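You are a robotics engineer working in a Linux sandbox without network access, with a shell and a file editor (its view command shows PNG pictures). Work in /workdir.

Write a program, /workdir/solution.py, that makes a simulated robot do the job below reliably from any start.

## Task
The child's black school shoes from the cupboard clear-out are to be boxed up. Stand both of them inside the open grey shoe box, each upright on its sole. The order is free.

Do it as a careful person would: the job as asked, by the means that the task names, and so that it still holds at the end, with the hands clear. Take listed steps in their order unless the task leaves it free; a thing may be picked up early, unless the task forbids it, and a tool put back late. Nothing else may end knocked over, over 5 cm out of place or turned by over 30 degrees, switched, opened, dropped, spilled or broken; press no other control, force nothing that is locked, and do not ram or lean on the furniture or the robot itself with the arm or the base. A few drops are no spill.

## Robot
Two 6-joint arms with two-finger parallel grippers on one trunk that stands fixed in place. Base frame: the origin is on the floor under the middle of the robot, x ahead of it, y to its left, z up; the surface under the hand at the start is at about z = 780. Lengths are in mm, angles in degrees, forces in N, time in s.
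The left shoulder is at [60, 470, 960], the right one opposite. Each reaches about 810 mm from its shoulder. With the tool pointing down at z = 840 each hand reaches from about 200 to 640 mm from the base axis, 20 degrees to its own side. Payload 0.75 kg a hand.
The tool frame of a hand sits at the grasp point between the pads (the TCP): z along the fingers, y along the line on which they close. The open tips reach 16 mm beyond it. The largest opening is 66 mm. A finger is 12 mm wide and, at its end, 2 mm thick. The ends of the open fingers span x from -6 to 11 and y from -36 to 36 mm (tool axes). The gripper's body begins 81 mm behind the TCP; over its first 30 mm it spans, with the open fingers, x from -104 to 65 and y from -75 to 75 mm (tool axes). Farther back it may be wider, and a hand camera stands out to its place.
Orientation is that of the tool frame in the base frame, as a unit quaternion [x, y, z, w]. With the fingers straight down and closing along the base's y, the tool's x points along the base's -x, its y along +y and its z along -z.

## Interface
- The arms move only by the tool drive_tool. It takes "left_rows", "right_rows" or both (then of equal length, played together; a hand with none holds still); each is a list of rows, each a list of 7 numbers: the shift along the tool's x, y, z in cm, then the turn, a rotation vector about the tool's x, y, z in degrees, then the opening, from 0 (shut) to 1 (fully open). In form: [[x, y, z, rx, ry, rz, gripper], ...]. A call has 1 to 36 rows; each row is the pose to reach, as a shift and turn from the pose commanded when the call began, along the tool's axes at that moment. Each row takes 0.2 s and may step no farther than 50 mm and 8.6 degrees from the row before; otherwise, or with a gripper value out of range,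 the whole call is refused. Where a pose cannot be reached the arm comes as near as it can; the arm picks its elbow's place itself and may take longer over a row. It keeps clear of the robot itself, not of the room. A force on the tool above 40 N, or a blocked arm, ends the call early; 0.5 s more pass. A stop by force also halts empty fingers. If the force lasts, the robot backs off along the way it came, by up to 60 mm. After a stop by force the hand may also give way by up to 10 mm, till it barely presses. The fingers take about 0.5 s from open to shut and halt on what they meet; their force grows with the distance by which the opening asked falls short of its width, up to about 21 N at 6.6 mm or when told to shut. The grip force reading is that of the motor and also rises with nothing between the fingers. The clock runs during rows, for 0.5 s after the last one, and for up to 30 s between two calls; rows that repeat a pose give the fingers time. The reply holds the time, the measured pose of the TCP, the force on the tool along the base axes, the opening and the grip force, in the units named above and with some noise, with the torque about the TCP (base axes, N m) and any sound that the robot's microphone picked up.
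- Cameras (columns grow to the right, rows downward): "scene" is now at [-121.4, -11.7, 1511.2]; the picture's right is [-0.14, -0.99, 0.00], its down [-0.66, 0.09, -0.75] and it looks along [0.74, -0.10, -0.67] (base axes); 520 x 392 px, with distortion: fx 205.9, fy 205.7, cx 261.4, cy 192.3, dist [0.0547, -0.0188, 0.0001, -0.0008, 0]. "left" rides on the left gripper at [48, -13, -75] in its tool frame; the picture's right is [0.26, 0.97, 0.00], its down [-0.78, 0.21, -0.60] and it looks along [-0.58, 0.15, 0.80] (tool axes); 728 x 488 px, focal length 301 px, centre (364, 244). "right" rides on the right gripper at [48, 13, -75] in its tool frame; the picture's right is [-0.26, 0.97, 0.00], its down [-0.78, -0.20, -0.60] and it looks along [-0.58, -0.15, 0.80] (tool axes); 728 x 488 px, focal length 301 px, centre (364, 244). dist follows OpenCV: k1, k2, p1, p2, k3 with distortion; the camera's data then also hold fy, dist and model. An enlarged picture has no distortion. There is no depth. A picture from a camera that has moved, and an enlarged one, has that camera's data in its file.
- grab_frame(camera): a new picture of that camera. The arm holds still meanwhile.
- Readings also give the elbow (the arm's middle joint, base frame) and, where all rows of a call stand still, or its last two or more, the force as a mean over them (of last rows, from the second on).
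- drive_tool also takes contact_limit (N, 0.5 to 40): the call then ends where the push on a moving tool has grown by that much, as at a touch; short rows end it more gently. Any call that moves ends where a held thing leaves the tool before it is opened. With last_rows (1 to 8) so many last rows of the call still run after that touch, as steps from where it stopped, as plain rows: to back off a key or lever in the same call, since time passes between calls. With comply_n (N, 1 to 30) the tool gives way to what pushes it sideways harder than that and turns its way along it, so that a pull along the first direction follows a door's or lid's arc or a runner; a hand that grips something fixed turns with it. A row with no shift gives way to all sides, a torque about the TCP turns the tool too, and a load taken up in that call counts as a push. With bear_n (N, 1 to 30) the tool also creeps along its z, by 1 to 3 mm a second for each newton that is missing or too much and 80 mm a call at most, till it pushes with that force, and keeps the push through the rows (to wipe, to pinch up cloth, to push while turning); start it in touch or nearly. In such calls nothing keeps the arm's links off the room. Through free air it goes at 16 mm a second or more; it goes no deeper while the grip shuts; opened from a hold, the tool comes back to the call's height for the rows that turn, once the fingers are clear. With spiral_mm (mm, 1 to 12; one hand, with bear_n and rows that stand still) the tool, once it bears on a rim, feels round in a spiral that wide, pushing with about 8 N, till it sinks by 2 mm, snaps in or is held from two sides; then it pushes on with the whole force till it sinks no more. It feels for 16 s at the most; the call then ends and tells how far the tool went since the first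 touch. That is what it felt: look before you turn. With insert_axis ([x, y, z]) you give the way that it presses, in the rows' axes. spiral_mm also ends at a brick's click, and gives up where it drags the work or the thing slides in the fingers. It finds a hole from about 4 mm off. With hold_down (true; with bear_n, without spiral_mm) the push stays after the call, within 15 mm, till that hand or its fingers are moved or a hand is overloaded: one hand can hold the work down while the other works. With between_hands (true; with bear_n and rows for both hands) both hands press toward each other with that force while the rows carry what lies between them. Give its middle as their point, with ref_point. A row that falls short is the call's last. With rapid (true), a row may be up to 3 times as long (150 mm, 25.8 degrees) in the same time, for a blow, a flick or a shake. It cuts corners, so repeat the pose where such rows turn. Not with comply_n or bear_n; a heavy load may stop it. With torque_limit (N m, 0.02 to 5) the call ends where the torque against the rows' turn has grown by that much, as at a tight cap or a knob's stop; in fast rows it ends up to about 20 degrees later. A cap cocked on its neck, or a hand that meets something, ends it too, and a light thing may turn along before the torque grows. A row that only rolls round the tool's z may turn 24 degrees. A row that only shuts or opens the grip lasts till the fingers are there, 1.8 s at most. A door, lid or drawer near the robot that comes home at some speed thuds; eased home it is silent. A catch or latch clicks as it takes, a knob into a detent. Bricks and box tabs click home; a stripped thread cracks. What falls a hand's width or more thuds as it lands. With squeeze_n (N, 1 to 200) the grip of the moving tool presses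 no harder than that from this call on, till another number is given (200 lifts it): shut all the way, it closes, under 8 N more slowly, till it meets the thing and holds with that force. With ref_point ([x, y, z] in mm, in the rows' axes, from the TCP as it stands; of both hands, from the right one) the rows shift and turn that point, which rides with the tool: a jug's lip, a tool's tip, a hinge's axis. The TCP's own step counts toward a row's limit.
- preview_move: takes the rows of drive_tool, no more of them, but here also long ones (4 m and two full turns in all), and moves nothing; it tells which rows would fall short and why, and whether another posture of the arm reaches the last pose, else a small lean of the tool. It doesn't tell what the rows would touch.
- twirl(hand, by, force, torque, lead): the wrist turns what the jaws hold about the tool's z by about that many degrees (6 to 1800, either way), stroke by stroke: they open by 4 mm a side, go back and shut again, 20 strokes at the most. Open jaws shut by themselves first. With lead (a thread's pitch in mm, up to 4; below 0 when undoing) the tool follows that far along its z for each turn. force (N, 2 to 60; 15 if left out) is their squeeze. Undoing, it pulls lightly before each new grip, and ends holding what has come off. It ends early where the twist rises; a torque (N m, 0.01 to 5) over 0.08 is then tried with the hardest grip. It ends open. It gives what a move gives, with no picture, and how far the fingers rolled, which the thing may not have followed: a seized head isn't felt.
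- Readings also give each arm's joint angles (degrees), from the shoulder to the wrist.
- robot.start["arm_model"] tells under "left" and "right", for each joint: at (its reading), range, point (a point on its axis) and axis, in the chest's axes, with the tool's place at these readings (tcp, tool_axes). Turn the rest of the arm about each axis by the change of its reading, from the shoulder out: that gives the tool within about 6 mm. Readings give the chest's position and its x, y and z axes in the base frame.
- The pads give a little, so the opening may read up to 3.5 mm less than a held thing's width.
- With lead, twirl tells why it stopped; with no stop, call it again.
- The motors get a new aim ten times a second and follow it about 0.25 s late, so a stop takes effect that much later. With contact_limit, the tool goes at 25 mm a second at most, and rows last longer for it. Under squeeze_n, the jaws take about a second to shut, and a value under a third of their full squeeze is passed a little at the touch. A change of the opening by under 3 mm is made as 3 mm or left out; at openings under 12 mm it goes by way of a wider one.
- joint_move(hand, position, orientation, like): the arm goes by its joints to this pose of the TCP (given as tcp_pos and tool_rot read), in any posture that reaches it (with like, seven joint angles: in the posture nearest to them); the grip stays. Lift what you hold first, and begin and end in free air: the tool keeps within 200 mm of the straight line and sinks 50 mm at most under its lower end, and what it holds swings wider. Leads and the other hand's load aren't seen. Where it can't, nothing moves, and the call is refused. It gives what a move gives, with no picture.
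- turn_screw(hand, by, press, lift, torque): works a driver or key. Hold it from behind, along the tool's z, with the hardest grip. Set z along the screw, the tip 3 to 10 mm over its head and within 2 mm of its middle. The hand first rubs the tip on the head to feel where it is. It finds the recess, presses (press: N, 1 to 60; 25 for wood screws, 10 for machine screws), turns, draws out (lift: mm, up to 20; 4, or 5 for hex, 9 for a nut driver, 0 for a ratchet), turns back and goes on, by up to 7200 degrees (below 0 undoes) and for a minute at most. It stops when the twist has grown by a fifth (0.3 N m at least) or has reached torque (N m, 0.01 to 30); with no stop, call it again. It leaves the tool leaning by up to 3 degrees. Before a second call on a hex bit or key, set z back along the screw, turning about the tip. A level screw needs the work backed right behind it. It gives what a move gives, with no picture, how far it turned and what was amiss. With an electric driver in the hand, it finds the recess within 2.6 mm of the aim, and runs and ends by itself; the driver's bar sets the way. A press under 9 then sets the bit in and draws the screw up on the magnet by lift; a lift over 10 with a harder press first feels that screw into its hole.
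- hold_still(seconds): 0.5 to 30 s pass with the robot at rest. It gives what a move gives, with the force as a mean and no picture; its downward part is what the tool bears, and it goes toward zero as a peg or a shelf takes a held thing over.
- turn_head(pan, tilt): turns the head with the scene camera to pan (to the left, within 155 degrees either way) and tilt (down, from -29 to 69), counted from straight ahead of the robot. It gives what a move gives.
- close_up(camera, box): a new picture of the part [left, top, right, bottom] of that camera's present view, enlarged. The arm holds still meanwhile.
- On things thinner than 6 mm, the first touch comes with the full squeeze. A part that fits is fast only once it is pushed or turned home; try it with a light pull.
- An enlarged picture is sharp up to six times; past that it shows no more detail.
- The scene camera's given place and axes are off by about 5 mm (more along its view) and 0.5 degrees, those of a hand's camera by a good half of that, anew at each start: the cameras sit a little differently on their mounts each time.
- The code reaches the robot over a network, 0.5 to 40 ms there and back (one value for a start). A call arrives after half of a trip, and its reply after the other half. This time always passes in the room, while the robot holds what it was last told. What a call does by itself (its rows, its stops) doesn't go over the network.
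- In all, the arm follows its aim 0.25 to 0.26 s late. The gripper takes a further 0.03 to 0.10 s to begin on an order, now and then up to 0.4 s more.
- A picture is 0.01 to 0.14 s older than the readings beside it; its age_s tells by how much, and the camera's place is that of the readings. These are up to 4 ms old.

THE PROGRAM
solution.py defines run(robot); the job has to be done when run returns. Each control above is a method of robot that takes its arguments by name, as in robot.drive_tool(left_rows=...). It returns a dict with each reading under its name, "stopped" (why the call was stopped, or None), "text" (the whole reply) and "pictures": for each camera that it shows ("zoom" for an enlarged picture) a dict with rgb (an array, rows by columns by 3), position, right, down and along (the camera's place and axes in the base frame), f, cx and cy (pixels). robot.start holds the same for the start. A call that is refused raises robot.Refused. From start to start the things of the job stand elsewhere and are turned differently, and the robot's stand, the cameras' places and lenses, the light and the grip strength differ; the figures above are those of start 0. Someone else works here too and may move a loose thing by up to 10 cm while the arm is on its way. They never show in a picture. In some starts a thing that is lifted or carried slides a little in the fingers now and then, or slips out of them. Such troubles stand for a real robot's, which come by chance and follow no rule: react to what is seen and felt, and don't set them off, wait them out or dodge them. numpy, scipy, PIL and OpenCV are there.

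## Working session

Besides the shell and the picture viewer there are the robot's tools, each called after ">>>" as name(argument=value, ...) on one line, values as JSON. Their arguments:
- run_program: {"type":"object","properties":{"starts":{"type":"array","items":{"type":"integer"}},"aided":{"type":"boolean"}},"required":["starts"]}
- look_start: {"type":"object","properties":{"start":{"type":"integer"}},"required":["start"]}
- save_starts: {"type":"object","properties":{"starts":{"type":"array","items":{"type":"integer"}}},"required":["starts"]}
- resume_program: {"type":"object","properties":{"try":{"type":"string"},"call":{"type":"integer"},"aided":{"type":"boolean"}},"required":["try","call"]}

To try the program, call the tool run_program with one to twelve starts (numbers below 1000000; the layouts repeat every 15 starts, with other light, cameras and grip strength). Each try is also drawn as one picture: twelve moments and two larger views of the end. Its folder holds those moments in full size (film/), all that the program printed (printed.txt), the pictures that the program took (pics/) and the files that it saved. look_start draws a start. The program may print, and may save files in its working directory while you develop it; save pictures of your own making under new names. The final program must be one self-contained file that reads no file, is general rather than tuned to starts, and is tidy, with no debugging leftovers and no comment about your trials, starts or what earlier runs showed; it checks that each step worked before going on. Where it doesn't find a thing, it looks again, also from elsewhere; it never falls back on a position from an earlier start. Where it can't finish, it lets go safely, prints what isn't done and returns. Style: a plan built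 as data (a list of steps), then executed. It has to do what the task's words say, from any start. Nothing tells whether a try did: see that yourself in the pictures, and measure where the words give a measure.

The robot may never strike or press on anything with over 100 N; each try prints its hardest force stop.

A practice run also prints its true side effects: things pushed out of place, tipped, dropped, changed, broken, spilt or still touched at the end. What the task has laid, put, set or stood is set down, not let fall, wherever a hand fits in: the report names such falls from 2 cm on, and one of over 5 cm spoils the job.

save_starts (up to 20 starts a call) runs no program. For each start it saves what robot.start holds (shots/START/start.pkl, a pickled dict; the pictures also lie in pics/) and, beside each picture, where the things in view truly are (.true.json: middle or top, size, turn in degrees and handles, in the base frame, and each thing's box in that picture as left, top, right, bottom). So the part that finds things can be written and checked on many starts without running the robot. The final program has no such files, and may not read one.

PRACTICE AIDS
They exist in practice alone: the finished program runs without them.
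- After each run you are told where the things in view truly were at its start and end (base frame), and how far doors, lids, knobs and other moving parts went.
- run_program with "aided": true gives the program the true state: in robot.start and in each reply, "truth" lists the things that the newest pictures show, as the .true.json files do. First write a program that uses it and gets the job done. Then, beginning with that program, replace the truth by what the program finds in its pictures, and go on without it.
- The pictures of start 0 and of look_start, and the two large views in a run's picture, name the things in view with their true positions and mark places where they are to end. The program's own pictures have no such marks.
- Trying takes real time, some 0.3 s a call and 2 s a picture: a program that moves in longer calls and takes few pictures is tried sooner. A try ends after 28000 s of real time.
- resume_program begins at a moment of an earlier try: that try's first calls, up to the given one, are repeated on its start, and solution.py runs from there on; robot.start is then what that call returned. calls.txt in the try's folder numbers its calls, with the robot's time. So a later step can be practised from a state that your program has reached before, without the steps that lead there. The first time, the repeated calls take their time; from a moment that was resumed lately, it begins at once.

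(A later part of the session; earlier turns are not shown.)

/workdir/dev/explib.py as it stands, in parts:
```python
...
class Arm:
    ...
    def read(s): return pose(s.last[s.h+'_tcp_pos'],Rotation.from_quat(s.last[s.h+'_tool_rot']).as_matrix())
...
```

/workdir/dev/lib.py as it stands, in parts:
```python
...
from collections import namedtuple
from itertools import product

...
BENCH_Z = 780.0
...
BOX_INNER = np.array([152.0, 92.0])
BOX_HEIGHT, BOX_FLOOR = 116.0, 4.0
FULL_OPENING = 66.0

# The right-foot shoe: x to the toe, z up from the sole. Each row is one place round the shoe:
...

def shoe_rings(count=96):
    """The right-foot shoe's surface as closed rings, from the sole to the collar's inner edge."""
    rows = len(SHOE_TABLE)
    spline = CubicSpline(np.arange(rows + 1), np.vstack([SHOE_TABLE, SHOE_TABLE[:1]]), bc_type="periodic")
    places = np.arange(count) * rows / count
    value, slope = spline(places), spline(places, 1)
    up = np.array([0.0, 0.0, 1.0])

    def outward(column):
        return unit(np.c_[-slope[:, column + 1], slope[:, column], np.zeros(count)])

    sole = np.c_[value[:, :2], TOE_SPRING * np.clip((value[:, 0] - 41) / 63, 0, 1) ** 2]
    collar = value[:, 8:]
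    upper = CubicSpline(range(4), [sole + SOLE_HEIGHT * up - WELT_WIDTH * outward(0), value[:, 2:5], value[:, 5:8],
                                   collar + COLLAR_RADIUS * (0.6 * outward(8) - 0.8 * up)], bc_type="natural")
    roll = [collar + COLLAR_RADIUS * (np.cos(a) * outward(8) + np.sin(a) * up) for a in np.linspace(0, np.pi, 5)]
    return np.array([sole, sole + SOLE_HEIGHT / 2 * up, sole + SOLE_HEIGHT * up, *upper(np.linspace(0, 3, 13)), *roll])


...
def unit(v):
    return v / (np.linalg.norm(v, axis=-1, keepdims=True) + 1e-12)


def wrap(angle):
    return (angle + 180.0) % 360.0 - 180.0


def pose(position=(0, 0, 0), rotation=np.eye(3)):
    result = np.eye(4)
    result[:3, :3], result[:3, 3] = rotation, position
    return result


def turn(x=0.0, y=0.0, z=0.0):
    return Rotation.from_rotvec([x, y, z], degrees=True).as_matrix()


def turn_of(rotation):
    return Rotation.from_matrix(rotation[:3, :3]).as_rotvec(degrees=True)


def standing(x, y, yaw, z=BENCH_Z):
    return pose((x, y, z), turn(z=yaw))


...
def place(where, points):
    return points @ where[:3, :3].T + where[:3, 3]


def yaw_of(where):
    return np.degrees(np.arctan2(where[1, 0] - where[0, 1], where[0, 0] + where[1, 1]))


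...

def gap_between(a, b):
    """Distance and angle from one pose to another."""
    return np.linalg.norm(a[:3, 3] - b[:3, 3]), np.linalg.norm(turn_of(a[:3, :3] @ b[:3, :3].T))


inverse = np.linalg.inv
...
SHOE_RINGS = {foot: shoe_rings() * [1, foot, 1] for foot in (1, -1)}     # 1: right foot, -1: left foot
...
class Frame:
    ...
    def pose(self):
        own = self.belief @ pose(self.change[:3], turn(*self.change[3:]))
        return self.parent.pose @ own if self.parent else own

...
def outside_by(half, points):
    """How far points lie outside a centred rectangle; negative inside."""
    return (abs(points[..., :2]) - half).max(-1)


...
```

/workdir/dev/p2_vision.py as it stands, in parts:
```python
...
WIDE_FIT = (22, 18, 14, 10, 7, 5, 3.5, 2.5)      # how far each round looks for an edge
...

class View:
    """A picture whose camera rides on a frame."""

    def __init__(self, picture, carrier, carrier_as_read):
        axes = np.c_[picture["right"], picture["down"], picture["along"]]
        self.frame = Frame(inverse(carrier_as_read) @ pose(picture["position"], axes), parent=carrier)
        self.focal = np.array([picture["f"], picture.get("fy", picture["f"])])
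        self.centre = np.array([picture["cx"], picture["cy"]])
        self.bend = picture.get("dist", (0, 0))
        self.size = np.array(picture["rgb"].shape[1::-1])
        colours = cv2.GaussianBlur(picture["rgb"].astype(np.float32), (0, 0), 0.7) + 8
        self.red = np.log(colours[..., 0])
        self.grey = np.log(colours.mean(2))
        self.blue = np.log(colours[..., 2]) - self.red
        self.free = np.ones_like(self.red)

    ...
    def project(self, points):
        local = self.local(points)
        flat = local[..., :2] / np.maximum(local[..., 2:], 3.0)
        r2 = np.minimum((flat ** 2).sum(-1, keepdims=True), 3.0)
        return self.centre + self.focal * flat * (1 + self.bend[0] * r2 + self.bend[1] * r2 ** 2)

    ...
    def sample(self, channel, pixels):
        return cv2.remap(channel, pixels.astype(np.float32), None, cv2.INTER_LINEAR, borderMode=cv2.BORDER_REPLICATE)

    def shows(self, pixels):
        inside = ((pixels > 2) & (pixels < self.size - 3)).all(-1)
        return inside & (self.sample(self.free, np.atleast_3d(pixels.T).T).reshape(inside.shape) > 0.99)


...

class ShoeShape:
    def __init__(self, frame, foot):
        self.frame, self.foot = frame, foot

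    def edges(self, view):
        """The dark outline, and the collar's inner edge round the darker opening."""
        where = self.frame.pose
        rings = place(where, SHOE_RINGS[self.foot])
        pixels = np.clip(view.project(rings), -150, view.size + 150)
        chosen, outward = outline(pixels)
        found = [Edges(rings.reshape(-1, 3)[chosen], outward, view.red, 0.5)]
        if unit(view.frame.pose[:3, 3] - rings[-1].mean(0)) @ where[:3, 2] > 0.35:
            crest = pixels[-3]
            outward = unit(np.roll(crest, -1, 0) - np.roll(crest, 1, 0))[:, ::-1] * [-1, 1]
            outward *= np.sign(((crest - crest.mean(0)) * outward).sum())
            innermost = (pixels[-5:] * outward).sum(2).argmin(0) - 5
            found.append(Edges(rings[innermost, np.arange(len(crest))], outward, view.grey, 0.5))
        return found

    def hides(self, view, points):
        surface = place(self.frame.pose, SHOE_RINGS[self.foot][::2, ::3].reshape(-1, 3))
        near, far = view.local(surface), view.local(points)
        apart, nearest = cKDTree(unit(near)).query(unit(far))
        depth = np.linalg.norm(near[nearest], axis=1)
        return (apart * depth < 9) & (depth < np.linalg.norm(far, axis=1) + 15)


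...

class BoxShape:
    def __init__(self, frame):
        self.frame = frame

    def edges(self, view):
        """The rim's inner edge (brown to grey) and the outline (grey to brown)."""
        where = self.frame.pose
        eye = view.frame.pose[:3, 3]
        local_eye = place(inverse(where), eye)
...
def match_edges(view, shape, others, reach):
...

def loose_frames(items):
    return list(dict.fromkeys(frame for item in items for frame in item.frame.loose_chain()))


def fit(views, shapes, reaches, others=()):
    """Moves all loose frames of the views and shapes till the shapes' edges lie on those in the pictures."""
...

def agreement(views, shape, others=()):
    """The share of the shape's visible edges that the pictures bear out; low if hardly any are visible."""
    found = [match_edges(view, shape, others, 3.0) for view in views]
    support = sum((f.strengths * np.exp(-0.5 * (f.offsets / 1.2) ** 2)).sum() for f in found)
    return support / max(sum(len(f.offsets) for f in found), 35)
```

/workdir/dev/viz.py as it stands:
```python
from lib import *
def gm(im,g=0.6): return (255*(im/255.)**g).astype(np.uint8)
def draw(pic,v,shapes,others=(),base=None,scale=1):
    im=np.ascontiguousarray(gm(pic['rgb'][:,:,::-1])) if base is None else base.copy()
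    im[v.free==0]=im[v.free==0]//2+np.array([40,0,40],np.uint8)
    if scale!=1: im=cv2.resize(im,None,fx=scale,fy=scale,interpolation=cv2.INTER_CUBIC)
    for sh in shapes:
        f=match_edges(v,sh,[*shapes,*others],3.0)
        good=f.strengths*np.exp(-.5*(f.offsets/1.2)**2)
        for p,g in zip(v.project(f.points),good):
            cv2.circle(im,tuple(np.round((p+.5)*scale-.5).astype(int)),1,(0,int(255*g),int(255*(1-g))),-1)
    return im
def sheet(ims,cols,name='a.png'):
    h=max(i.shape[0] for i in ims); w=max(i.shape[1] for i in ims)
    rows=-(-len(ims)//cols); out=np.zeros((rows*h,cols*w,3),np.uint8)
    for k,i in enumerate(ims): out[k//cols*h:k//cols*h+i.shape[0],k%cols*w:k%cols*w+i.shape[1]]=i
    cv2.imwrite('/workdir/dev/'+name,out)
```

View /workdir/dev/a.png

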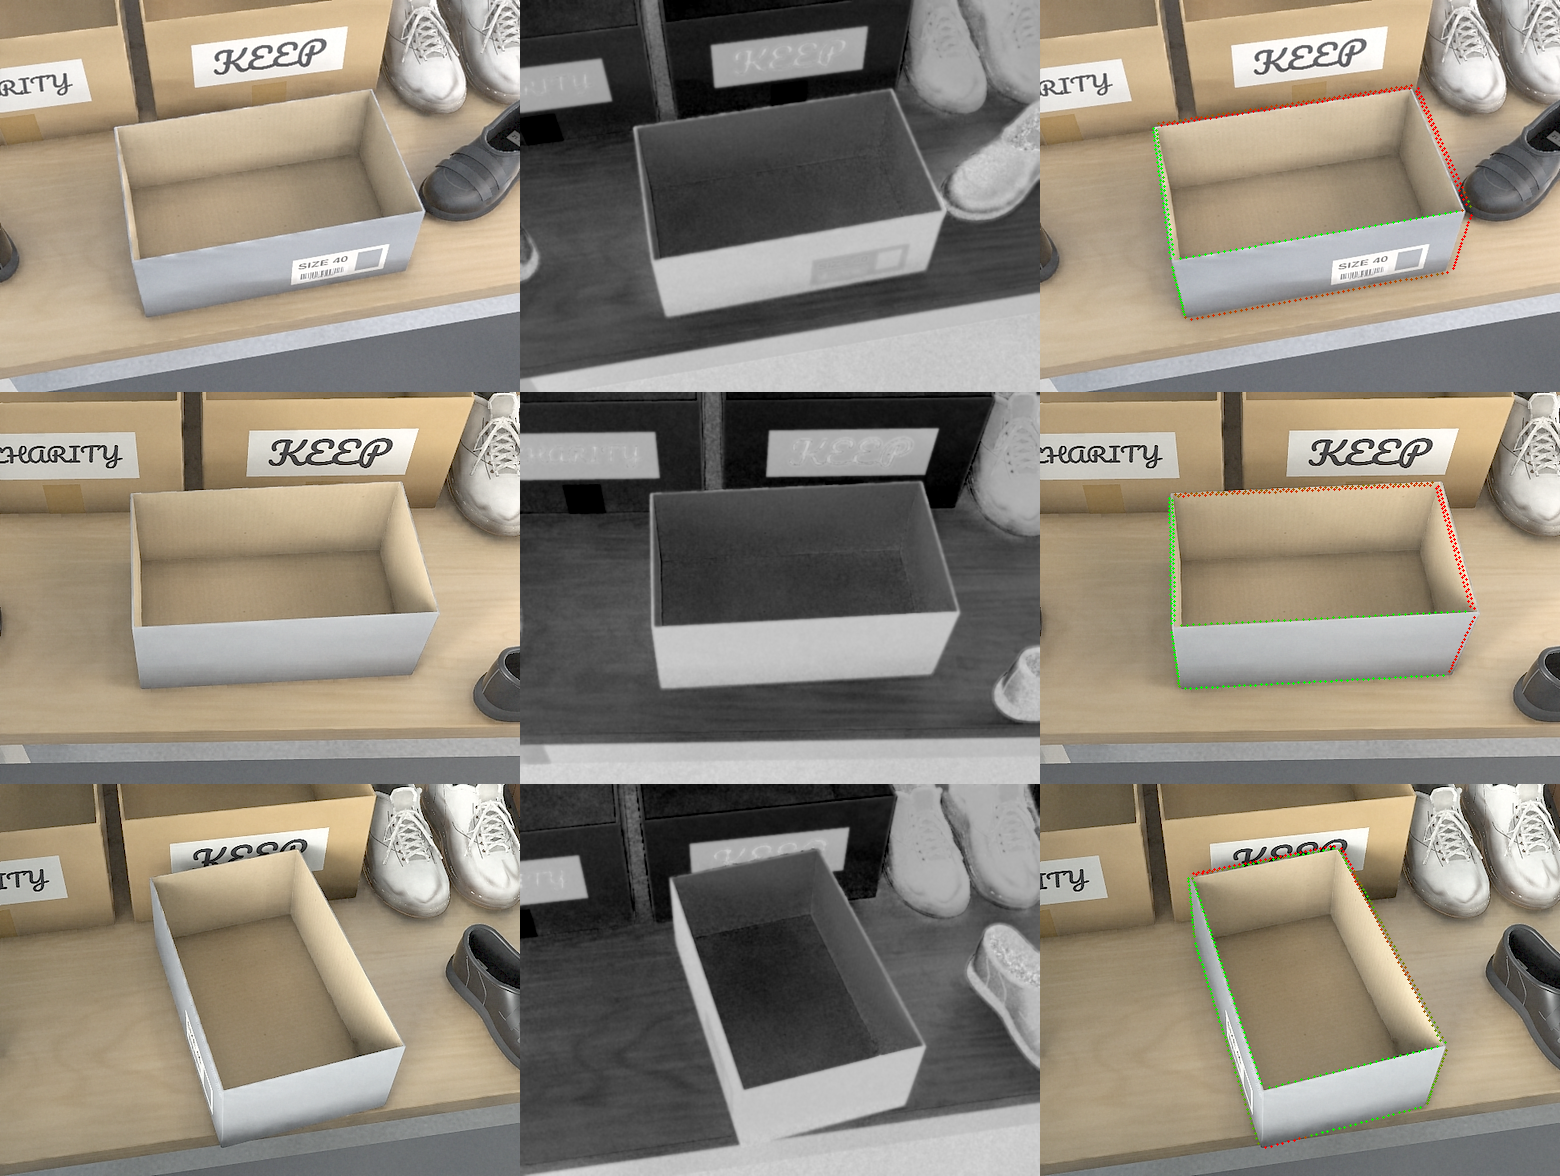

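```bash
cd /workdir/dev; python3 -c "import scipy,cv2,numpy,sys;print(scipy.__version__,cv2.__version__,numpy.__version__,sys.version)"; cat > t.py <<'EOF'
from lib import *
from scipy.optimize import minimize
import time
np.set_printoptions(suppress=True,precision=1)
S={f:SHOE_RINGS[f][0] for f in (1,-1)}
def apart(a,b):
    a,b=a[:,:2],b[:,:2]
    d,i=cKDTree(b).query(a); t=np.roll(b,-1,0)-np.roll(b,1,0); n=unit(t[:,::-1]*[-1,1]); n*=np.sign(((b-b.mean(0))*n).sum())
    return d*np.sign(((a-b[i])*n[i]).sum(1))
def gaps(p):
    a,b=place(standing(*p[:3]),S[1]),place(standing(*p[3:]),S[-1])
    return np.array([-outside_by(BOX_INNER,a).max(),-outside_by(BOX_INNER,b).max(),apart(a,b).min()])
for d2 in (0,180):
  for side in (1,-1):
    for end in (1,0,-1):
        p0=np.array([end*38,side*40,0,-end*38,-side*40,d2],float)
        t=time.time()
        r=minimize(lambda q:-q[6],np.r_[p0,0],constraints=dict(type='ineq',fun=lambda q:np.r_[(BOX_INNER-place(standing(*q[:3]),S[1])[:,:2].max(0)),(BOX_INNER+place(standing(*q[:3]),S[1])[:,:2].min(0)),(BOX_INNER-place(standing(*q[3:6]),S[-1])[:,:2].max(0)),(BOX_INNER+place(standing(*q[3:6]),S[-1])[:,:2].min(0)),apart(place(standing(*q[:3]),S[1]),place(standing(*q[3:6]),S[-1]))]-q[6]),method='SLSQP',options=dict(eps=.05,maxiter=60))
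        print(d2,side,end,r.x,gaps(r.x[:6]),'%.2f'%(time.time()-t))
import pickle
for f in ('005_start1','006_start8'):
    L=pickle.load(open(f'/workdir/runs/{f}/log.pkl','rb')); out=[]
    for n,tag,kw,r in L:
        if 'left_tcp_pos' in r: last=r
        if n=='grab_frame' and kw['camera']=='left':
            T=pose(last['left_tcp_pos'],Rotation.from_quat(last['left_tool_rot']).as_matrix()); p=r['pictures']['left']
            C=inverse(T)@pose(p['position'],np.c_[p['right'],p['down'],p['along']]); out.append(np.r_[C[:3,3],turn_of(C)])
    out=np.array(out); print(np.round(out.mean(0),2),np.round(out.std(0)*100),np.round(abs(out-np.median(out,0)).max(0)*100))
EOF
python3 t.py
```

```text
1.16.1 4.12.0 2.3.5 3.13.15 (main, Aug  5 2026, 12:25:43) [GCC 15.3.0]
0 1 1 [ 39.8  44.6  -6.8 -39.8 -40.5   1.4   9.2] [9.2 9.2 9.2] 0.40
0 1 0 [  1.7  49.   -6.8  -1.4 -48.9   6.6   4.7] [4.7 4.7 4.7] 0.30
0 1 -1 [-39.8  40.2  -1.1  39.8 -44.6   6.8   9.2] [9.2 9.2 9.2] 0.37
0 -1 1 [ 39.5 -40.8   7.7 -41.2  27.2  16.3  10.8] [10.8 10.8 10.8] 0.24
0 -1 0 [  0.6 -42.2  -2.9  -7.9  37.8  10.1   4.9] [4.9 4.9 4.9] 0.28
0 -1 -1 [-41.3 -27.2 -16.3  39.6  40.8  -7.7  10.8] [10.8 10.8 10.8] 0.32
180 1 1 [ 34.9  39.6  -6.8 -36.5 -36.6 171.4  14.1] [14.1 14.1 14.1] 0.20
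180 1 0 [ 34.9  39.7  -6.8 -36.5 -36.6 171.4  14.1] [14.1 14.1 14.1] 0.28
180 1 -1 [-38.9  49.   -6.7  40.7 -37.4 190.8   4.7] [4.7 4.7 4.7] 0.36
180 -1 1 [ 36.5 -36.7   8.6 -34.9  39.7 186.8  14.1] [14.1 14.1 14.1] 0.41
180 -1 0 [ 21545.2   3673.8  91844.1  -1088.2 -21775.6 -55602.3 -21514.2] [-21473.4 -21738.7  33862.9] 0.25
180 -1 -1 [-26.6 -39.6  -7.6  44.9  49.1 186.7   4.7] [4.7 4.7 4.7] 0.28/workdir/dev/t.py:28: RuntimeWarning: Mean of empty slice.
  out=np.array(out); print(np.round(out.mean(0),2),np.round(out.std(0)*100),np.round(abs(out-np.median(out,0)).max(0)*100))
numpy/_core/_methods.py:144: RuntimeWarning: invalid value encountered in scalar divide
  ret = ret.dtype.type(ret / rcount)
numpy/_core/_methods.py:222: RuntimeWarning: Degrees of freedom <= 0 for slice
  ret = _var(a, axis=axis, dtype=dtype, out=out, ddof=ddof,
numpy/_core/_methods.py:180: RuntimeWarning: invalid value encountered in divide
  arrmean = um.true_divide(arrmean, div, out=arrmean,
numpy/_core/_methods.py:214: RuntimeWarning: invalid value encountered in scalar divide
  ret = ret.dtype.type(ret / rcount)
numpy/_core/fromnumeric.py:3860: RuntimeWarning: Mean of empty slice.
  return _methods._mean(a, axis=axis, dtype=dtype,
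Traceback (most recent call last):
  File "/workdir/dev/t.py", line 28, in <module>
    out=np.array(out); print(np.round(out.mean(0),2),np.round(out.std(0)*100),np.round(abs(out-np.median(out,0)).max(0)*100))
                                                                                       ~~~~~~~~~~~~~~~~~~~~~~~~~~~~~^^^
ValueError: zero-size array to reduction operation maximum which has no identity
```

```bash
cd /workdir/dev; cat > t.py <<'EOF'
from lib import *
np.set_printoptions(suppress=True,precision=2)
import pickle
for f in ('006_start14','006_start8'):
  L=pickle.load(open(f'/workdir/runs/{f}/log.pkl','rb'))
  for h in ('left','right'):
    out=[]
    for n,tag,kw,r in L:
        if 'left_tcp_pos' in r: last=r
        if n=='grab_frame' and kw['camera']==h:
            T=pose(last[h+'_tcp_pos'],Rotation.from_quat(last[h+'_tool_rot']).as_matrix()); p=r['pictures'][h]
            C=inverse(T)@pose(p['position'],np.c_[p['right'],p['down'],p['along']]); out.append(np.r_[C[:3,3],turn_of(C)])
    out=np.array(out); print(out.mean(0),out.std(0),abs(out-np.median(out,0)).max(0))
for n,tag,kw,r in L:
    if tag=='set': print(r['text']); print({k:v for k,v in r.items() if k not in('text','truth')}); break
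print({k:v for k,v in p.items() if k!='rgb'})
L=pickle.load(open(f'/workdir/runs/006_start14/log.pkl','rb'))
for n,tag,kw,r in L[:75]:
    if n=='drive_tool' and tag in('shut','lift','back','set'): print(tag,r['t'],r['stopped'],r['left_grip_width'],r['left_finger_force'],r['left_tcp_pos'],r.get('sound'))
EOF
python3 t.py
```

```text
[ 48.2  -12.77 -74.33 -31.17 -23.97  72.41] [0.26 0.65 0.22 0.06 0.06 0.05] [0.83 1.73 0.77 0.14 0.16 0.12]
[ 48.22  12.8  -74.76 -25.69 -33.36 100.76] [0.23 0.3  0.31 0.06 0.07 0.07] [0.5  0.69 0.81 0.15 0.19 0.23]
[ 48.22 -12.79 -74.27 -31.18 -23.95  72.37] [0.95 0.31 0.17 0.04 0.06 0.05] [1.32 0.66 0.44 0.1  0.12 0.11]
[ 48.22  12.73 -74.84 -25.71 -33.33 100.72] [0.3  0.43 0.22 0.05 0.05 0.05] [0.59 0.97 0.51 0.18 0.12 0.14]
t: 17.9
left_tcp_pos: [502.0, 355.0, 819.6]
left_tool_rot: [0.654, 0.756, -0.009, 0.022]
left_wrist_force: [1.3, -1.1, -2.4]
left_torque: [0.05, -0.55, -0.05]
left_grip_width: 3.7
left_finger_force: 33.2
left_joint angles: [13.7, 30.4, 0.0, 94.1, 2.5, 53.8, -69.5]
left_elbow: [257.0, 422.0, 1188.9]
right_tcp_pos: [200.5, -619.9, 1075.1]
right_tool_rot: [0.001, 1.0, 0.009, 0.005]
right_wrist_force: [1.2, -1.3, 0.6]
right_torque: [0.0, 0.0, 0.01]
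right_grip_width: 66.0
right_finger_force: 0.1
right_joint angles: [-47.9, -28.8, 0.0, 114.4, 1.1, 94.8, -47.7]
right_elbow: [-1.9, -402.0, 1252.0]
left joints allow a turn about the tool's z of: [100.0, -240.0]
chest position: [0.0, -0.1, 959.8]
chest axes: [[1.0, 0.0, 0.0], [0.0, 1.0, 0.0], [0.0, 0.0, 1.0]]
head pan, tilt: [-0.7, 43.7]
stopped in row 13 (left hand): the force on the tool changed by as much as was asked; the commanded pose now lies on the row's line, as far along as the tool got
{'stopped': "stopped in row 13 (left hand): the force on the tool changed by as much as was asked; the commanded pose now lies on the row's line, as far along as the tool got", 't': 17.9, 'left_tcp_pos': [502.0, 355.0, 819.6], 'left_tool_rot': [0.654, 0.756, -0.009, 0.022], 'left_wrist_force': [1.3, -1.1, -2.4], 'left_torque': [0.05, -0.55, -0.05], 'left_grip_width': 3.7, 'left_finger_force': 33.2, 'left_joint angles': [13.7, 30.4, 0.0, 94.1, 2.5, 53.8, -69.5], 'left_elbow': [257.0, 422.0, 1188.9], 'right_tcp_pos': [200.5, -619.9, 1075.1], 'right_tool_rot': [0.001, 1.0, 0.009, 0.005], 'right_wrist_force': [1.2, -1.3, 0.6], 'right_torque': [0.0, 0.0, 0.01], 'right_grip_width': 66.0, 'right_finger_force': 0.1, 'right_joint angles': [-47.9, -28.8, 0.0, 114.4, 1.1, 94.8, -47.7], 'right_elbow': [-1.9, -402.0, 1252.0], "left joints allow a turn about the tool's z of": [100.0, -240.0], 'chest position': [0.0, -0.1, 959.8], 'chest axes': [[1.0, 0.0, 0.0], [0.0, 1.0, 0.0], [0.0, 0.0, 1.0]], 'head pan, tilt': [-0.7, 43.7], 'stopped in row 13 (left hand)': "the force on the tool changed by as much as was asked; the commanded pose now lies on the row's line, as far along as the tool got", 'pictures': {}}
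{'position': array([ 542.7, -327.5,  987.1]), 'right': array([ 0.87, -0.49,  0.  ]), 'down': array([-0.38, -0.67,  0.63]), 'along': array([-0.31, -0.55, -0.77]), 'f': 300.6, 'cx': 364.0, 'cy': 244.0, 'age_s': 0.04}
shut 15.2 None 3.5 33.2 [371.2, 251.2, 814.8] None
lift 17.0 None 8.2 4.7 [367.4, 251.3, 931.0] None
back 18.7 None 4.3 33.1 [376.8, 249.6, 851.9] None
set 20.4 stopped in row 6 (left hand): the force on the tool changed by as much as was asked; the commanded pose now lies on the row's line, as far along as the tool got 3.9 33.1 [376.6, 249.5, 841.2] None
shut 34.1 None 2.7 33.4 [334.2, 280.5, 814.2] None
lift 36.6 stopped in row 6 (left hand): the held thing left the tool; the commanded pose is now the measured one 0.0 25.7 [331.1, 279.2, 937.3] None
back 38.0 None 0.0 25.3 [339.0, 276.1, 857.1] None
set 39.2 stopped in row 2 (left hand): the force on the tool changed by as much as was asked; the commanded pose now lies on the row's line, as far along as the tool got 0.0 25.7 [337.1, 277.3, 857.2] None
shut 48.1 None 3.5 33.4 [412.4, 299.3, 826.4] None
lift 49.9 None 4.3 33.6 [409.3, 301.0, 938.5] None
back 51.6 None 4.3 32.5 [412.2, 300.7, 861.4] None
set 53.6 stopped in row 7 (left hand): the force on the tool changed by as much as was asked; the commanded pose now lies on the row's line, as far along as the tool got 4.3 33.1 [414.9, 301.7, 849.3] None
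```

```bash
cd /workdir/dev; cat > p1_geometry.py.new <<'EOF'
EOF
rm p1_geometry.py.new
python3 - <<'EOF'
s=open('p1_geometry.py').read()
s=s.replace('from itertools import product','from itertools import count, product')
s=s.replace('''BOX_HEIGHT, BOX_FLOOR = 116.0, 4.0
''','''BOX_HEIGHT, BOX_FLOOR = 116.0, 4.0
RIM_Z = BENCH_Z + BOX_HEIGHT
''')
s=s.replace('def shoe_rings(count=96):','def shoe_rings(points=96):').replace('np.arange(count) * rows / count','np.arange(points) * rows / points').replace('np.zeros(count)','np.zeros(points)')
s=s.replace('''def gap_between(a, b):
    """Distance and angle from one pose to another."""
    return np.linalg.norm(a[:3, 3] - b[:3, 3]), np.linalg.norm(turn_of(a[:3, :3] @ b[:3, :3].T))
''','''def difference(a, b):
    """The shift, and the turn on the spot, that lead from pose b to pose a."""
    return pose(a[:3, 3] - b[:3, 3], a[:3, :3] @ b[:3, :3].T)


def adjusted(where, change):
    return pose(where[:3, 3] + change[:3, 3], change[:3, :3] @ where[:3, :3])


def within(a, b, distance, angle):
    change = difference(a, b)
    return np.linalg.norm(change[:3, 3]) <= distance and np.linalg.norm(turn_of(change)) <= angle


def outside_by(half, points):
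    """How far points lie outside a centred rectangle; negative inside."""
    return (abs(points[..., :2]) - half).max(-1)


class Frame:
    """An estimated pose, which may ride on another."""

    def __init__(self, own, parent=None):
        self.own, self.parent = own, parent

    @property
    def pose(self):
        return self.parent.pose @ self.own if self.parent else self.own

    def rides_on(self, frame):
        return self is frame or bool(self.parent and self.parent.rides_on(frame))

    def attach(self, parent):
        self.own, self.parent = (inverse(parent.pose) @ self.pose if parent else self.pose), parent
''')
open('p1_geometry.py','w').write(s)

s=open('p2_vision.py').read()
a=s.index('FIXED = '); b=s.index('class View:')
s=s[:a]+'''WIDE_FIT = (22, 18, 14, 10, 7, 5, 3.5, 2.5)      # how far each round of a fit looks for an edge
NARROW_FIT = WIDE_FIT[3:]
CONVINCING, CERTAIN = 0.5, 0.8                   # agreement between a fitted shape and the pictures


def camera_pose(picture):
    return pose(picture["position"], np.c_[picture["right"], picture["down"], picture["along"]])


'''+s[b:]
s=s.replace('''        axes = np.c_[picture["right"], picture["down"], picture["along"]]
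        self.frame = Frame(inverse(carrier_as_read) @ pose(picture["position"], axes), parent=carrier)
''','''        self.frame = Frame(inverse(carrier_as_read) @ camera_pose(picture), carrier)
''')
s=s.replace('class ShoeShape:','class Shoe:').replace('class BoxShape:','class Box:')
a=s.index('def loose_frames'); b=s.index('def agreement')
s=s[:a]+'''def fit(views, shapes, spreads, reaches, others=()):
    """Moves frames till the shapes' edges lie on those in the pictures.

    spreads tells for each frame that may move how far off it may be, along and about its own axes.
    """
    beliefs = [frame.own for frame in spreads]
    firmness = np.maximum(np.concatenate(list(spreads.values())), 1e-3) ** -2.0
    change = np.zeros(len(firmness))
    for reach in reaches:
        slopes, offsets, strengths = [], [], []
        for view, shape in product(views, shapes):
            found = match_edges(view, shape, [*shapes, *others], reach)
            columns = []
            for frame in spreads:
                sign = shape.frame.rides_on(frame) - view.frame.rides_on(frame)
                where = frame.pose
                moment = np.radians(np.cross(found.points - where[:3, 3], found.directions))
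                columns += [sign * found.directions @ where[:3, :3], sign * moment @ where[:3, :3]]
            slopes.append(np.hstack(columns))
            offsets.append(found.offsets)
            strengths.append(found.strengths)
        slopes, strengths = np.vstack(slopes), np.concatenate(strengths)
        offsets = np.concatenate(offsets) + slopes @ change
        for tolerance in reach * np.array([0.6, 0.4, 0.3, 0.2, 0.15]):
            weights = strengths / (1 + ((offsets - slopes @ change) / tolerance) ** 2) / (0.6 * reach) ** 2
            change = np.linalg.solve((slopes.T * weights) @ slopes + np.diag(firmness), (slopes.T * weights) @ offsets)
        for frame, belief, part in zip(spreads, beliefs, change.reshape(-1, 6)):
            frame.own = belief @ pose(part[:3], turn(*part[3:]))


'''+s[b:]
s+='''

def best_fit(views, shapes, spreads, guesses=(), reaches=WIDE_FIT, others=()):
    """Fits once from each guess at the first frame of spreads, and returns the first shape's best agreement.

    The frames keep that fit if it is convincing, and otherwise stay as they were.
    """
    def assume(poses):
        for frame, own in zip(spreads, poses):
            frame.own = own

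    before = [frame.own for frame in spreads]
    best_score, best = 0.0, before
    for guess in guesses or before[:1]:
        assume([guess, *before[1:]])
        fit(views, shapes, spreads, reaches, others)
        score = agreement(views, shapes[0], [*shapes, *others])
        if score > best_score:
            best_score, best = score, [frame.own for frame in spreads]
        if score > CERTAIN:
            break
    assume(best if best_score >= CONVINCING else before)
    return best_score
'''
open('p2_vision.py','w').write(s)
EOF
cat > p3_search.py <<'EOF'


# ---------------------------------------------------------------- searching pictures

CELL = 4.0
MAP = np.stack(np.meshgrid(np.arange(100, 760, CELL), np.arange(-760, 600, CELL), indexing="ij"), -1)

# How far off a pose may be: along its x, y and z, and about them.
SOUGHT = (40, 40, 0, 0, 0, 20)
KNOWN = (4, 4, 0, 0, 0, 2.5)
UNSTEADY = (6, 6, 5, 7, 4, 4)
FALLEN = (25, 25, 25, 20, 15, 15)
SCENE_CAMERA = (5, 5, 10, 0.5, 0.5, 0.5)
TOOL = (6, 6, 6, 2.5, 2.5, 2.5)
PINCH = (3, 1.5, 3, 3, 12, 3)

# A fallen shoe rests on either side or on its collar.
FALLEN_POSES = [pose((0, 30, 36), turn(x=95)), pose((0, -30, 36), turn(x=-95)), pose((0, 0, 63), turn(x=180))]


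def from_above(view, channel, z):
    """A channel of the picture, laid on the map as if all that it shows were at one height; NaN where unseen."""
    pixels = view.project(np.dstack([MAP, np.full(MAP.shape[:2], z)]))
    return np.where(view.shows(pixels), view.sample(channel, pixels), np.nan)


def likely_places(image, half, inner, outer, yaw_step, apart):
    """Yields, best first, where and how turned a rectangle parts a low inner band of the map from a high outer one."""
    offsets = np.stack(np.meshgrid(*[np.arange(-50, 51) * CELL] * 2, indexing="ij"), -1)
    image = np.nan_to_num(image, nan=np.nanmean(image)).astype(np.float32)
    yaws = np.arange(0, 180, yaw_step)
    scores = []
    for yaw in yaws:
        distance = outside_by(half, offsets @ turn(z=yaw)[:2, :2])
        low, high = ((distance > band[0]) & (distance <= band[1]) for band in (inner, outer))
        scores.append(cv2.filter2D(image, -1, high / high.sum() - low / low.sum()))
    best_yaw, score = yaws[np.argmax(scores, 0)], np.max(scores, 0)
    for _ in range(10):
        cell = np.unravel_index(score.argmax(), score.shape)
        yield standing(*MAP[cell], best_yaw[cell]), score[cell]
        score[np.linalg.norm(MAP - MAP[cell], axis=2) < apart] = -np.inf


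def box_guesses(view):
    """The box is grey on the rim and outside, but brown within."""
    blueness = from_above(view, view.blue, RIM_Z)
    blueness = np.clip(blueness - np.nanpercentile(blueness, 20), 0, 0.4)
    return [guess for guess, _ in likely_places(blueness, BOX_INNER, (-16, -3), (-1, 6), 3, 25)]


def shoe_guesses(views):
    """A shoe is darker and less brown than the bench and the inside of the box."""
    maps = []
    for view in views:
        red, blue = (from_above(view, channel, BENCH_Z + 35) for channel in (view.red, view.blue))
        brown = blue < np.nanpercentile(blue, 40)
        maps.append(np.clip((np.median(red[brown]) - red) / 0.7, 0, 1)
                    * np.clip((blue - np.median(blue[brown])) / 0.25, 0, 1))
    places = likely_places(-np.fmax.reduce(maps), np.array([103, 42]), (-99, -5), (25, 45), 10, 70)
    return [guess for guess, score in places if score > 0.2]


def identify_shoe(views, guess, feet, others):
    """The shoe that the pictures show near a guess, upright or fallen, or None."""
    views = [view for view in views if view.shows(view.project(guess[None, :3, 3]))[0]]
    for rests, spread in (([pose(rotation=turn(z=yaw)) for yaw in (0, 20, -20)], SOUGHT), (FALLEN_POSES, FALLEN)):
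        shoes = [Shoe(Frame(guess @ pose(rotation=turn(z=way))), foot) for foot in feet for way in (0, 180)]
        scores = [best_fit(views, [shoe], {shoe.frame: spread}, [shoe.frame.own @ rest for rest in rests], others=others)
                  for shoe in shoes]
        if max(scores) >= CONVINCING:
            return shoes[np.argmax(scores)]
    return None
EOF
cat p1_geometry.py p2_vision.py p3_search.py > lib.py
cat > t.py <<'EOF'
import pickle,time
from viz import *
np.set_printoptions(suppress=True,precision=2)
for s in range(1,13):
    L=pickle.load(open(f'/workdir/runs/003_start{s}/log.pkl','rb'))
    tb=[t for t in L[0][3]['truth'] if t['name']=='shoe box' and 'centre' in t][0]
    ts=[t for t in L[0][3]['truth'] if t['name']=='school shoe']
    p=[r for n,tag,kw,r in L if n=='grab_frame' and kw['camera']=='scene'][0]['pictures']['scene']
    z=[r for n,tag,kw,r in L if tag=='shoe box'][0]['pictures']['zoom']
    zs=[r['pictures']['zoom'] for n,tag,kw,r in L if tag=='school shoe']
    C=camera_pose(p); cam=Frame(C); v=View(z,cam,C); box=Box(Frame(np.eye(4))); t=time.time()
    a=best_fit([v],[box],{box.frame:SOUGHT,cam:SCENE_CAMERA},box_guesses(v)); M=box.frame.pose
    print(s,'box %.2f %.1fs'%(a,time.time()-t),M[:2,3]-tb['centre'][:2],round((yaw_of(M)-tb['yaw']+90)%180-90,1),(inverse(C)@cam.pose)[:3,3])
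    vs=[View(q,cam,C) for q in zs+[z]]
    full=View(p,cam,C)
    print('   guesses',[g[:2,3].astype(int).tolist() for g in shoe_guesses([full])],[t['centre'][:2] for t in ts])
    for t_,v in zip(ts,vs):
        g=min(shoe_guesses([full]),key=lambda g:np.linalg.norm(g[:2,3]-t_['centre'][:2]))
        out=[]; t=time.time()
        for foot in (1,-1):
          for way in (0,180):
            sh=Shoe(Frame(g@pose(rotation=turn(z=way))),foot)
            a=best_fit([v],[sh],{sh.frame:SOUGHT},[sh.frame.own@pose(rotation=turn(z=y)) for y in (0,20,-20)],others=[box]); M=sh.frame.pose
            out.append((round(float(a),2),foot,np.round(M[:2,3]-t_['centre'][:2]).astype(int).tolist(),round(float(wrap(yaw_of(M)-t_['yaw'])),1)))
        print('   ',1 if t_['centre'][1]>0 else -1,'%.1fs'%(time.time()-t),sorted(out,reverse=True)[:3])
EOF
python3 t.py
```

```text
1 box 0.77 0.7s [-1.16  3.96] -0.5 [-0.06  0.41  1.74]
   guesses [[428, -340], [412, 288], [408, -272], [436, -412], [392, 356], [100, 528], [444, 224], [100, -372], [100, -116], [104, 456]] [[422.0, 288.0], [435.0, -348.0]]
    1 0.5s [(0.9, 1, [1, 4], -0.5), (0.58, -1, [-3, 1], -3.8), (0.34, -1, [-10, 0], 174.0)]
    -1 0.5s [(0.83, -1, [-3, 6], -0.0), (0.52, 1, [-7, 5], 2.4), (0.3, 1, [-7, 8], -170.0)]
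2 box 0.74 0.7s [-9.15  3.94] 0.1 [-0.03 -1.68 -8.57]
   guesses [[332, -436], [380, 268], [404, -440], [100, 256], [420, 328], [348, 204], [108, 112], [108, 40], [108, -40], [108, 184]] [[396.0, 269.0], [341.0, -446.0]]
    1 0.5s [(0.9, 1, [-8, 3], 0.2), (0.62, -1, [-14, 6], -4.1), (0.25, -1, [-16, -1], 175.0)]
    -1 0.5s [(0.86, -1, [-10, 3], -0.4), (0.66, 1, [-7, -4], 4.3), (0.28, -1, [-9, 10], 170.0)]
3 box 0.76 0.7s [-4.2  -0.43] -0.5 [0.02 0.4  0.91]
   guesses [[368, -492], [524, 208], [104, -760], [100, 520], [100, -688], [388, -560], [108, -616], [104, -504], [348, -424], [100, -404]] [[534.0, 212.0], [383.0, -509.0]]
    1 0.4s [(0.85, 1, [-1, -2], -0.0), (0.61, -1, [4, -1], -3.3), (0.3, -1, [-10, -4], -165.0)]
    -1 0.4s [(0.92, -1, [-5, 1], -0.3), (0.7, 1, [3, 3], 5.4), (0.36, 1, [-15, 17], 175.0)]
4 box 0.81 0.4s [-4.97  2.52] 0.3 [-0.02 -1.45 -7.78]
   guesses [[348, 220], [304, -408], [316, 156], [368, 288], [108, -532], [100, 508], [104, -604], [100, -676], [100, 316], [100, 240]] [[360.0, 220.0], [314.0, -428.0]]
    1 0.4s [(0.88, 1, [-3, 3], -0.2), (0.6, -1, [-9, 4], -3.4), (0.29, -1, [-12, 0], 168.0)]
    -1 0.4s [(0.93, -1, [-6, 4], -0.0), (0.7, 1, [-1, -1], 4.5), (0.3, -1, [-10, 20], 177.0)]
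5 box 0.79 0.7s [-10.09   7.31] -0.5 [ 0.41 -0.67 -2.67]
   guesses [[364, 296], [268, -376], [100, 48], [324, 356], [100, 516], [408, 240], [100, 444], [100, 348], [100, 592], [100, 276]] [[381.0, 292.0], [288.0, -400.0]]
    1 0.5s [(0.9, 1, [-7, 8], -0.7), (0.64, -1, [-12, 3], -5.5), (0.28, -1, [-17, 4], 176.0)]
    -1 0.5s [(0.95, -1, [-13, 7], -1.1), (0.71, 1, [-5, 10], 4.8), (0.33, 1, [-20, 24], 170.0)]
6 box 0.83 0.4s [ -6.25 -11.86] -0.5 [ 0.06 -0.93 -3.24]
   guesses [[404, 316], [376, -324], [336, -264], [476, 320], [420, -380], [100, 324], [100, -68], [332, 312], [104, 4], [100, 516]] [[413.0, 329.0], [387.0, -311.0]]
    1 0.4s [(0.86, 1, [-3, -13], -1.1), (0.64, -1, [-2, -5], -6.4), (0.22, 1, [-9, -13], -168.0)]
    -1 0.4s [(0.84, -1, [-11, -13], -0.6), (0.58, 1, [-17, -18], 4.9), (0.23, 1, [-11, -13], 178.0)]
7 box 0.73 0.6s [-8.97  3.65] -0.2 [ 0.01 -0.43 -1.75]
   guesses [[340, -424], [412, 264], [360, -492], [332, -352], [108, -760], [104, -488], [104, -688], [100, -416], [392, 196], [100, -344]] [[431.0, 262.0], [353.0, -431.0]]
    1 0.4s [(0.91, 1, [-6, 4], 0.1), (0.65, -1, [1, 1], -5.2), (0.31, -1, [-19, 2], -176.0)]
    -1 0.4s [(0.81, -1, [-10, 4], -0.6), (0.5, 1, [-13, 7], 3.0), (0.25, 1, [-13, 7], -177.0)]
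8 box 0.78 0.6s [4.79 3.72] -0.4 [-0.12 -1.41  0.39]
   guesses [[460, -400], [484, 316], [512, -352], [476, 244], [496, 388], [416, -456], [100, -372], [100, -456], [444, -328], [104, -300]] [[488.0, 313.0], [464.0, -417.0]]
    1 0.5s [(0.9, 1, [7, 4], -0.6), (0.55, -1, [4, 3], -1.7), (0.33, -1, [-4, 3], 171.0)]
    -1 0.5s [(0.85, -1, [3, 6], -0.5), (0.68, 1, [11, 4], 5.0), (0.29, 1, [-4, 17], 171.0)]
9 box 0.79 0.8s [-7.1   4.16] -0.6 [-0.02 -1.43 -8.07]
   guesses [[356, -384], [340, 308], [104, -616], [108, -528], [412, -428], [100, 192], [100, 108], [100, -388], [104, 12], [100, -280]] [[345.0, 307.0], [360.0, -391.0]]
    1 0.5s [(0.91, 1, [-4, 5], -0.5), (0.68, -1, [-8, -3], -6.8), (0.31, -1, [-5, 1], -179.0)]
    -1 0.5s [(0.93, -1, [-8, 4], 0.0), (0.49, 1, [-4, 7], -1.0), (0.29, 1, [-4, 7], 179.0)]
10 box 0.84 0.5s [-4.4   0.42] 0.1 [  0.06  -3.22 -18.73]
   guesses [[420, 244], [396, -412], [356, -352], [472, 292], [116, -536], [100, 260], [440, -468], [100, 524], [100, -424], [368, 196]] [[438.0, 248.0], [401.0, -415.0]]
    1 0.6s [(0.94, 1, [-2, 0], -0.0), (0.54, -1, [-4, 2], 3.0), (0.31, -1, [-18, -4], -174.0)]
    -1 0.6s [(0.89, -1, [-5, 0], -0.6), (0.62, 1, [-12, -4], 4.8), (0.22, 1, [-5, 3], 178.0)]
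11 box 0.82 0.5s [-12.41   1.56] -0.7 [ 0.01 -0.54 -3.24]
   guesses [[400, 328], [316, -380], [352, 380], [100, 556], [104, 324], [284, -444], [100, 480], [104, 396], [444, 272], [336, -312]] [[422.0, 330.0], [333.0, -382.0]]
    1 0.6s [(0.9, 1, [-10, 2], -1.0), (0.69, -1, [-17, -4], -6.7), (0.28, 1, [-22, -2], 174.0)]
    -1 0.5s [(0.87, -1, [-14, 2], 0.4), (0.64, 1, [-20, 6], 4.9), (0.33, 1, [-17, 2], -171.0)]
12 box 0.82 0.6s [-3.05 -4.22] -1.2 [0.09 0.3  2.81]
   guesses [[268, -396], [336, 284], [100, 528], [268, -468], [104, 112], [100, 16], [100, -56], [100, 456], [100, -128], [268, -324]] [[336.0, 286.0], [280.0, -410.0]]
    1 0.5s [(0.9, 1, [3, -3], -0.9), (0.69, -1, [1, -11], -7.2), (0.3, 1, [0, -2], 175.0)]
    -1 0.5s [(0.93, -1, [-6, -4], -1.4), (0.69, 1, [3, -3], 4.8), (0.31, 1, [-12, 14], 174.0)]
```

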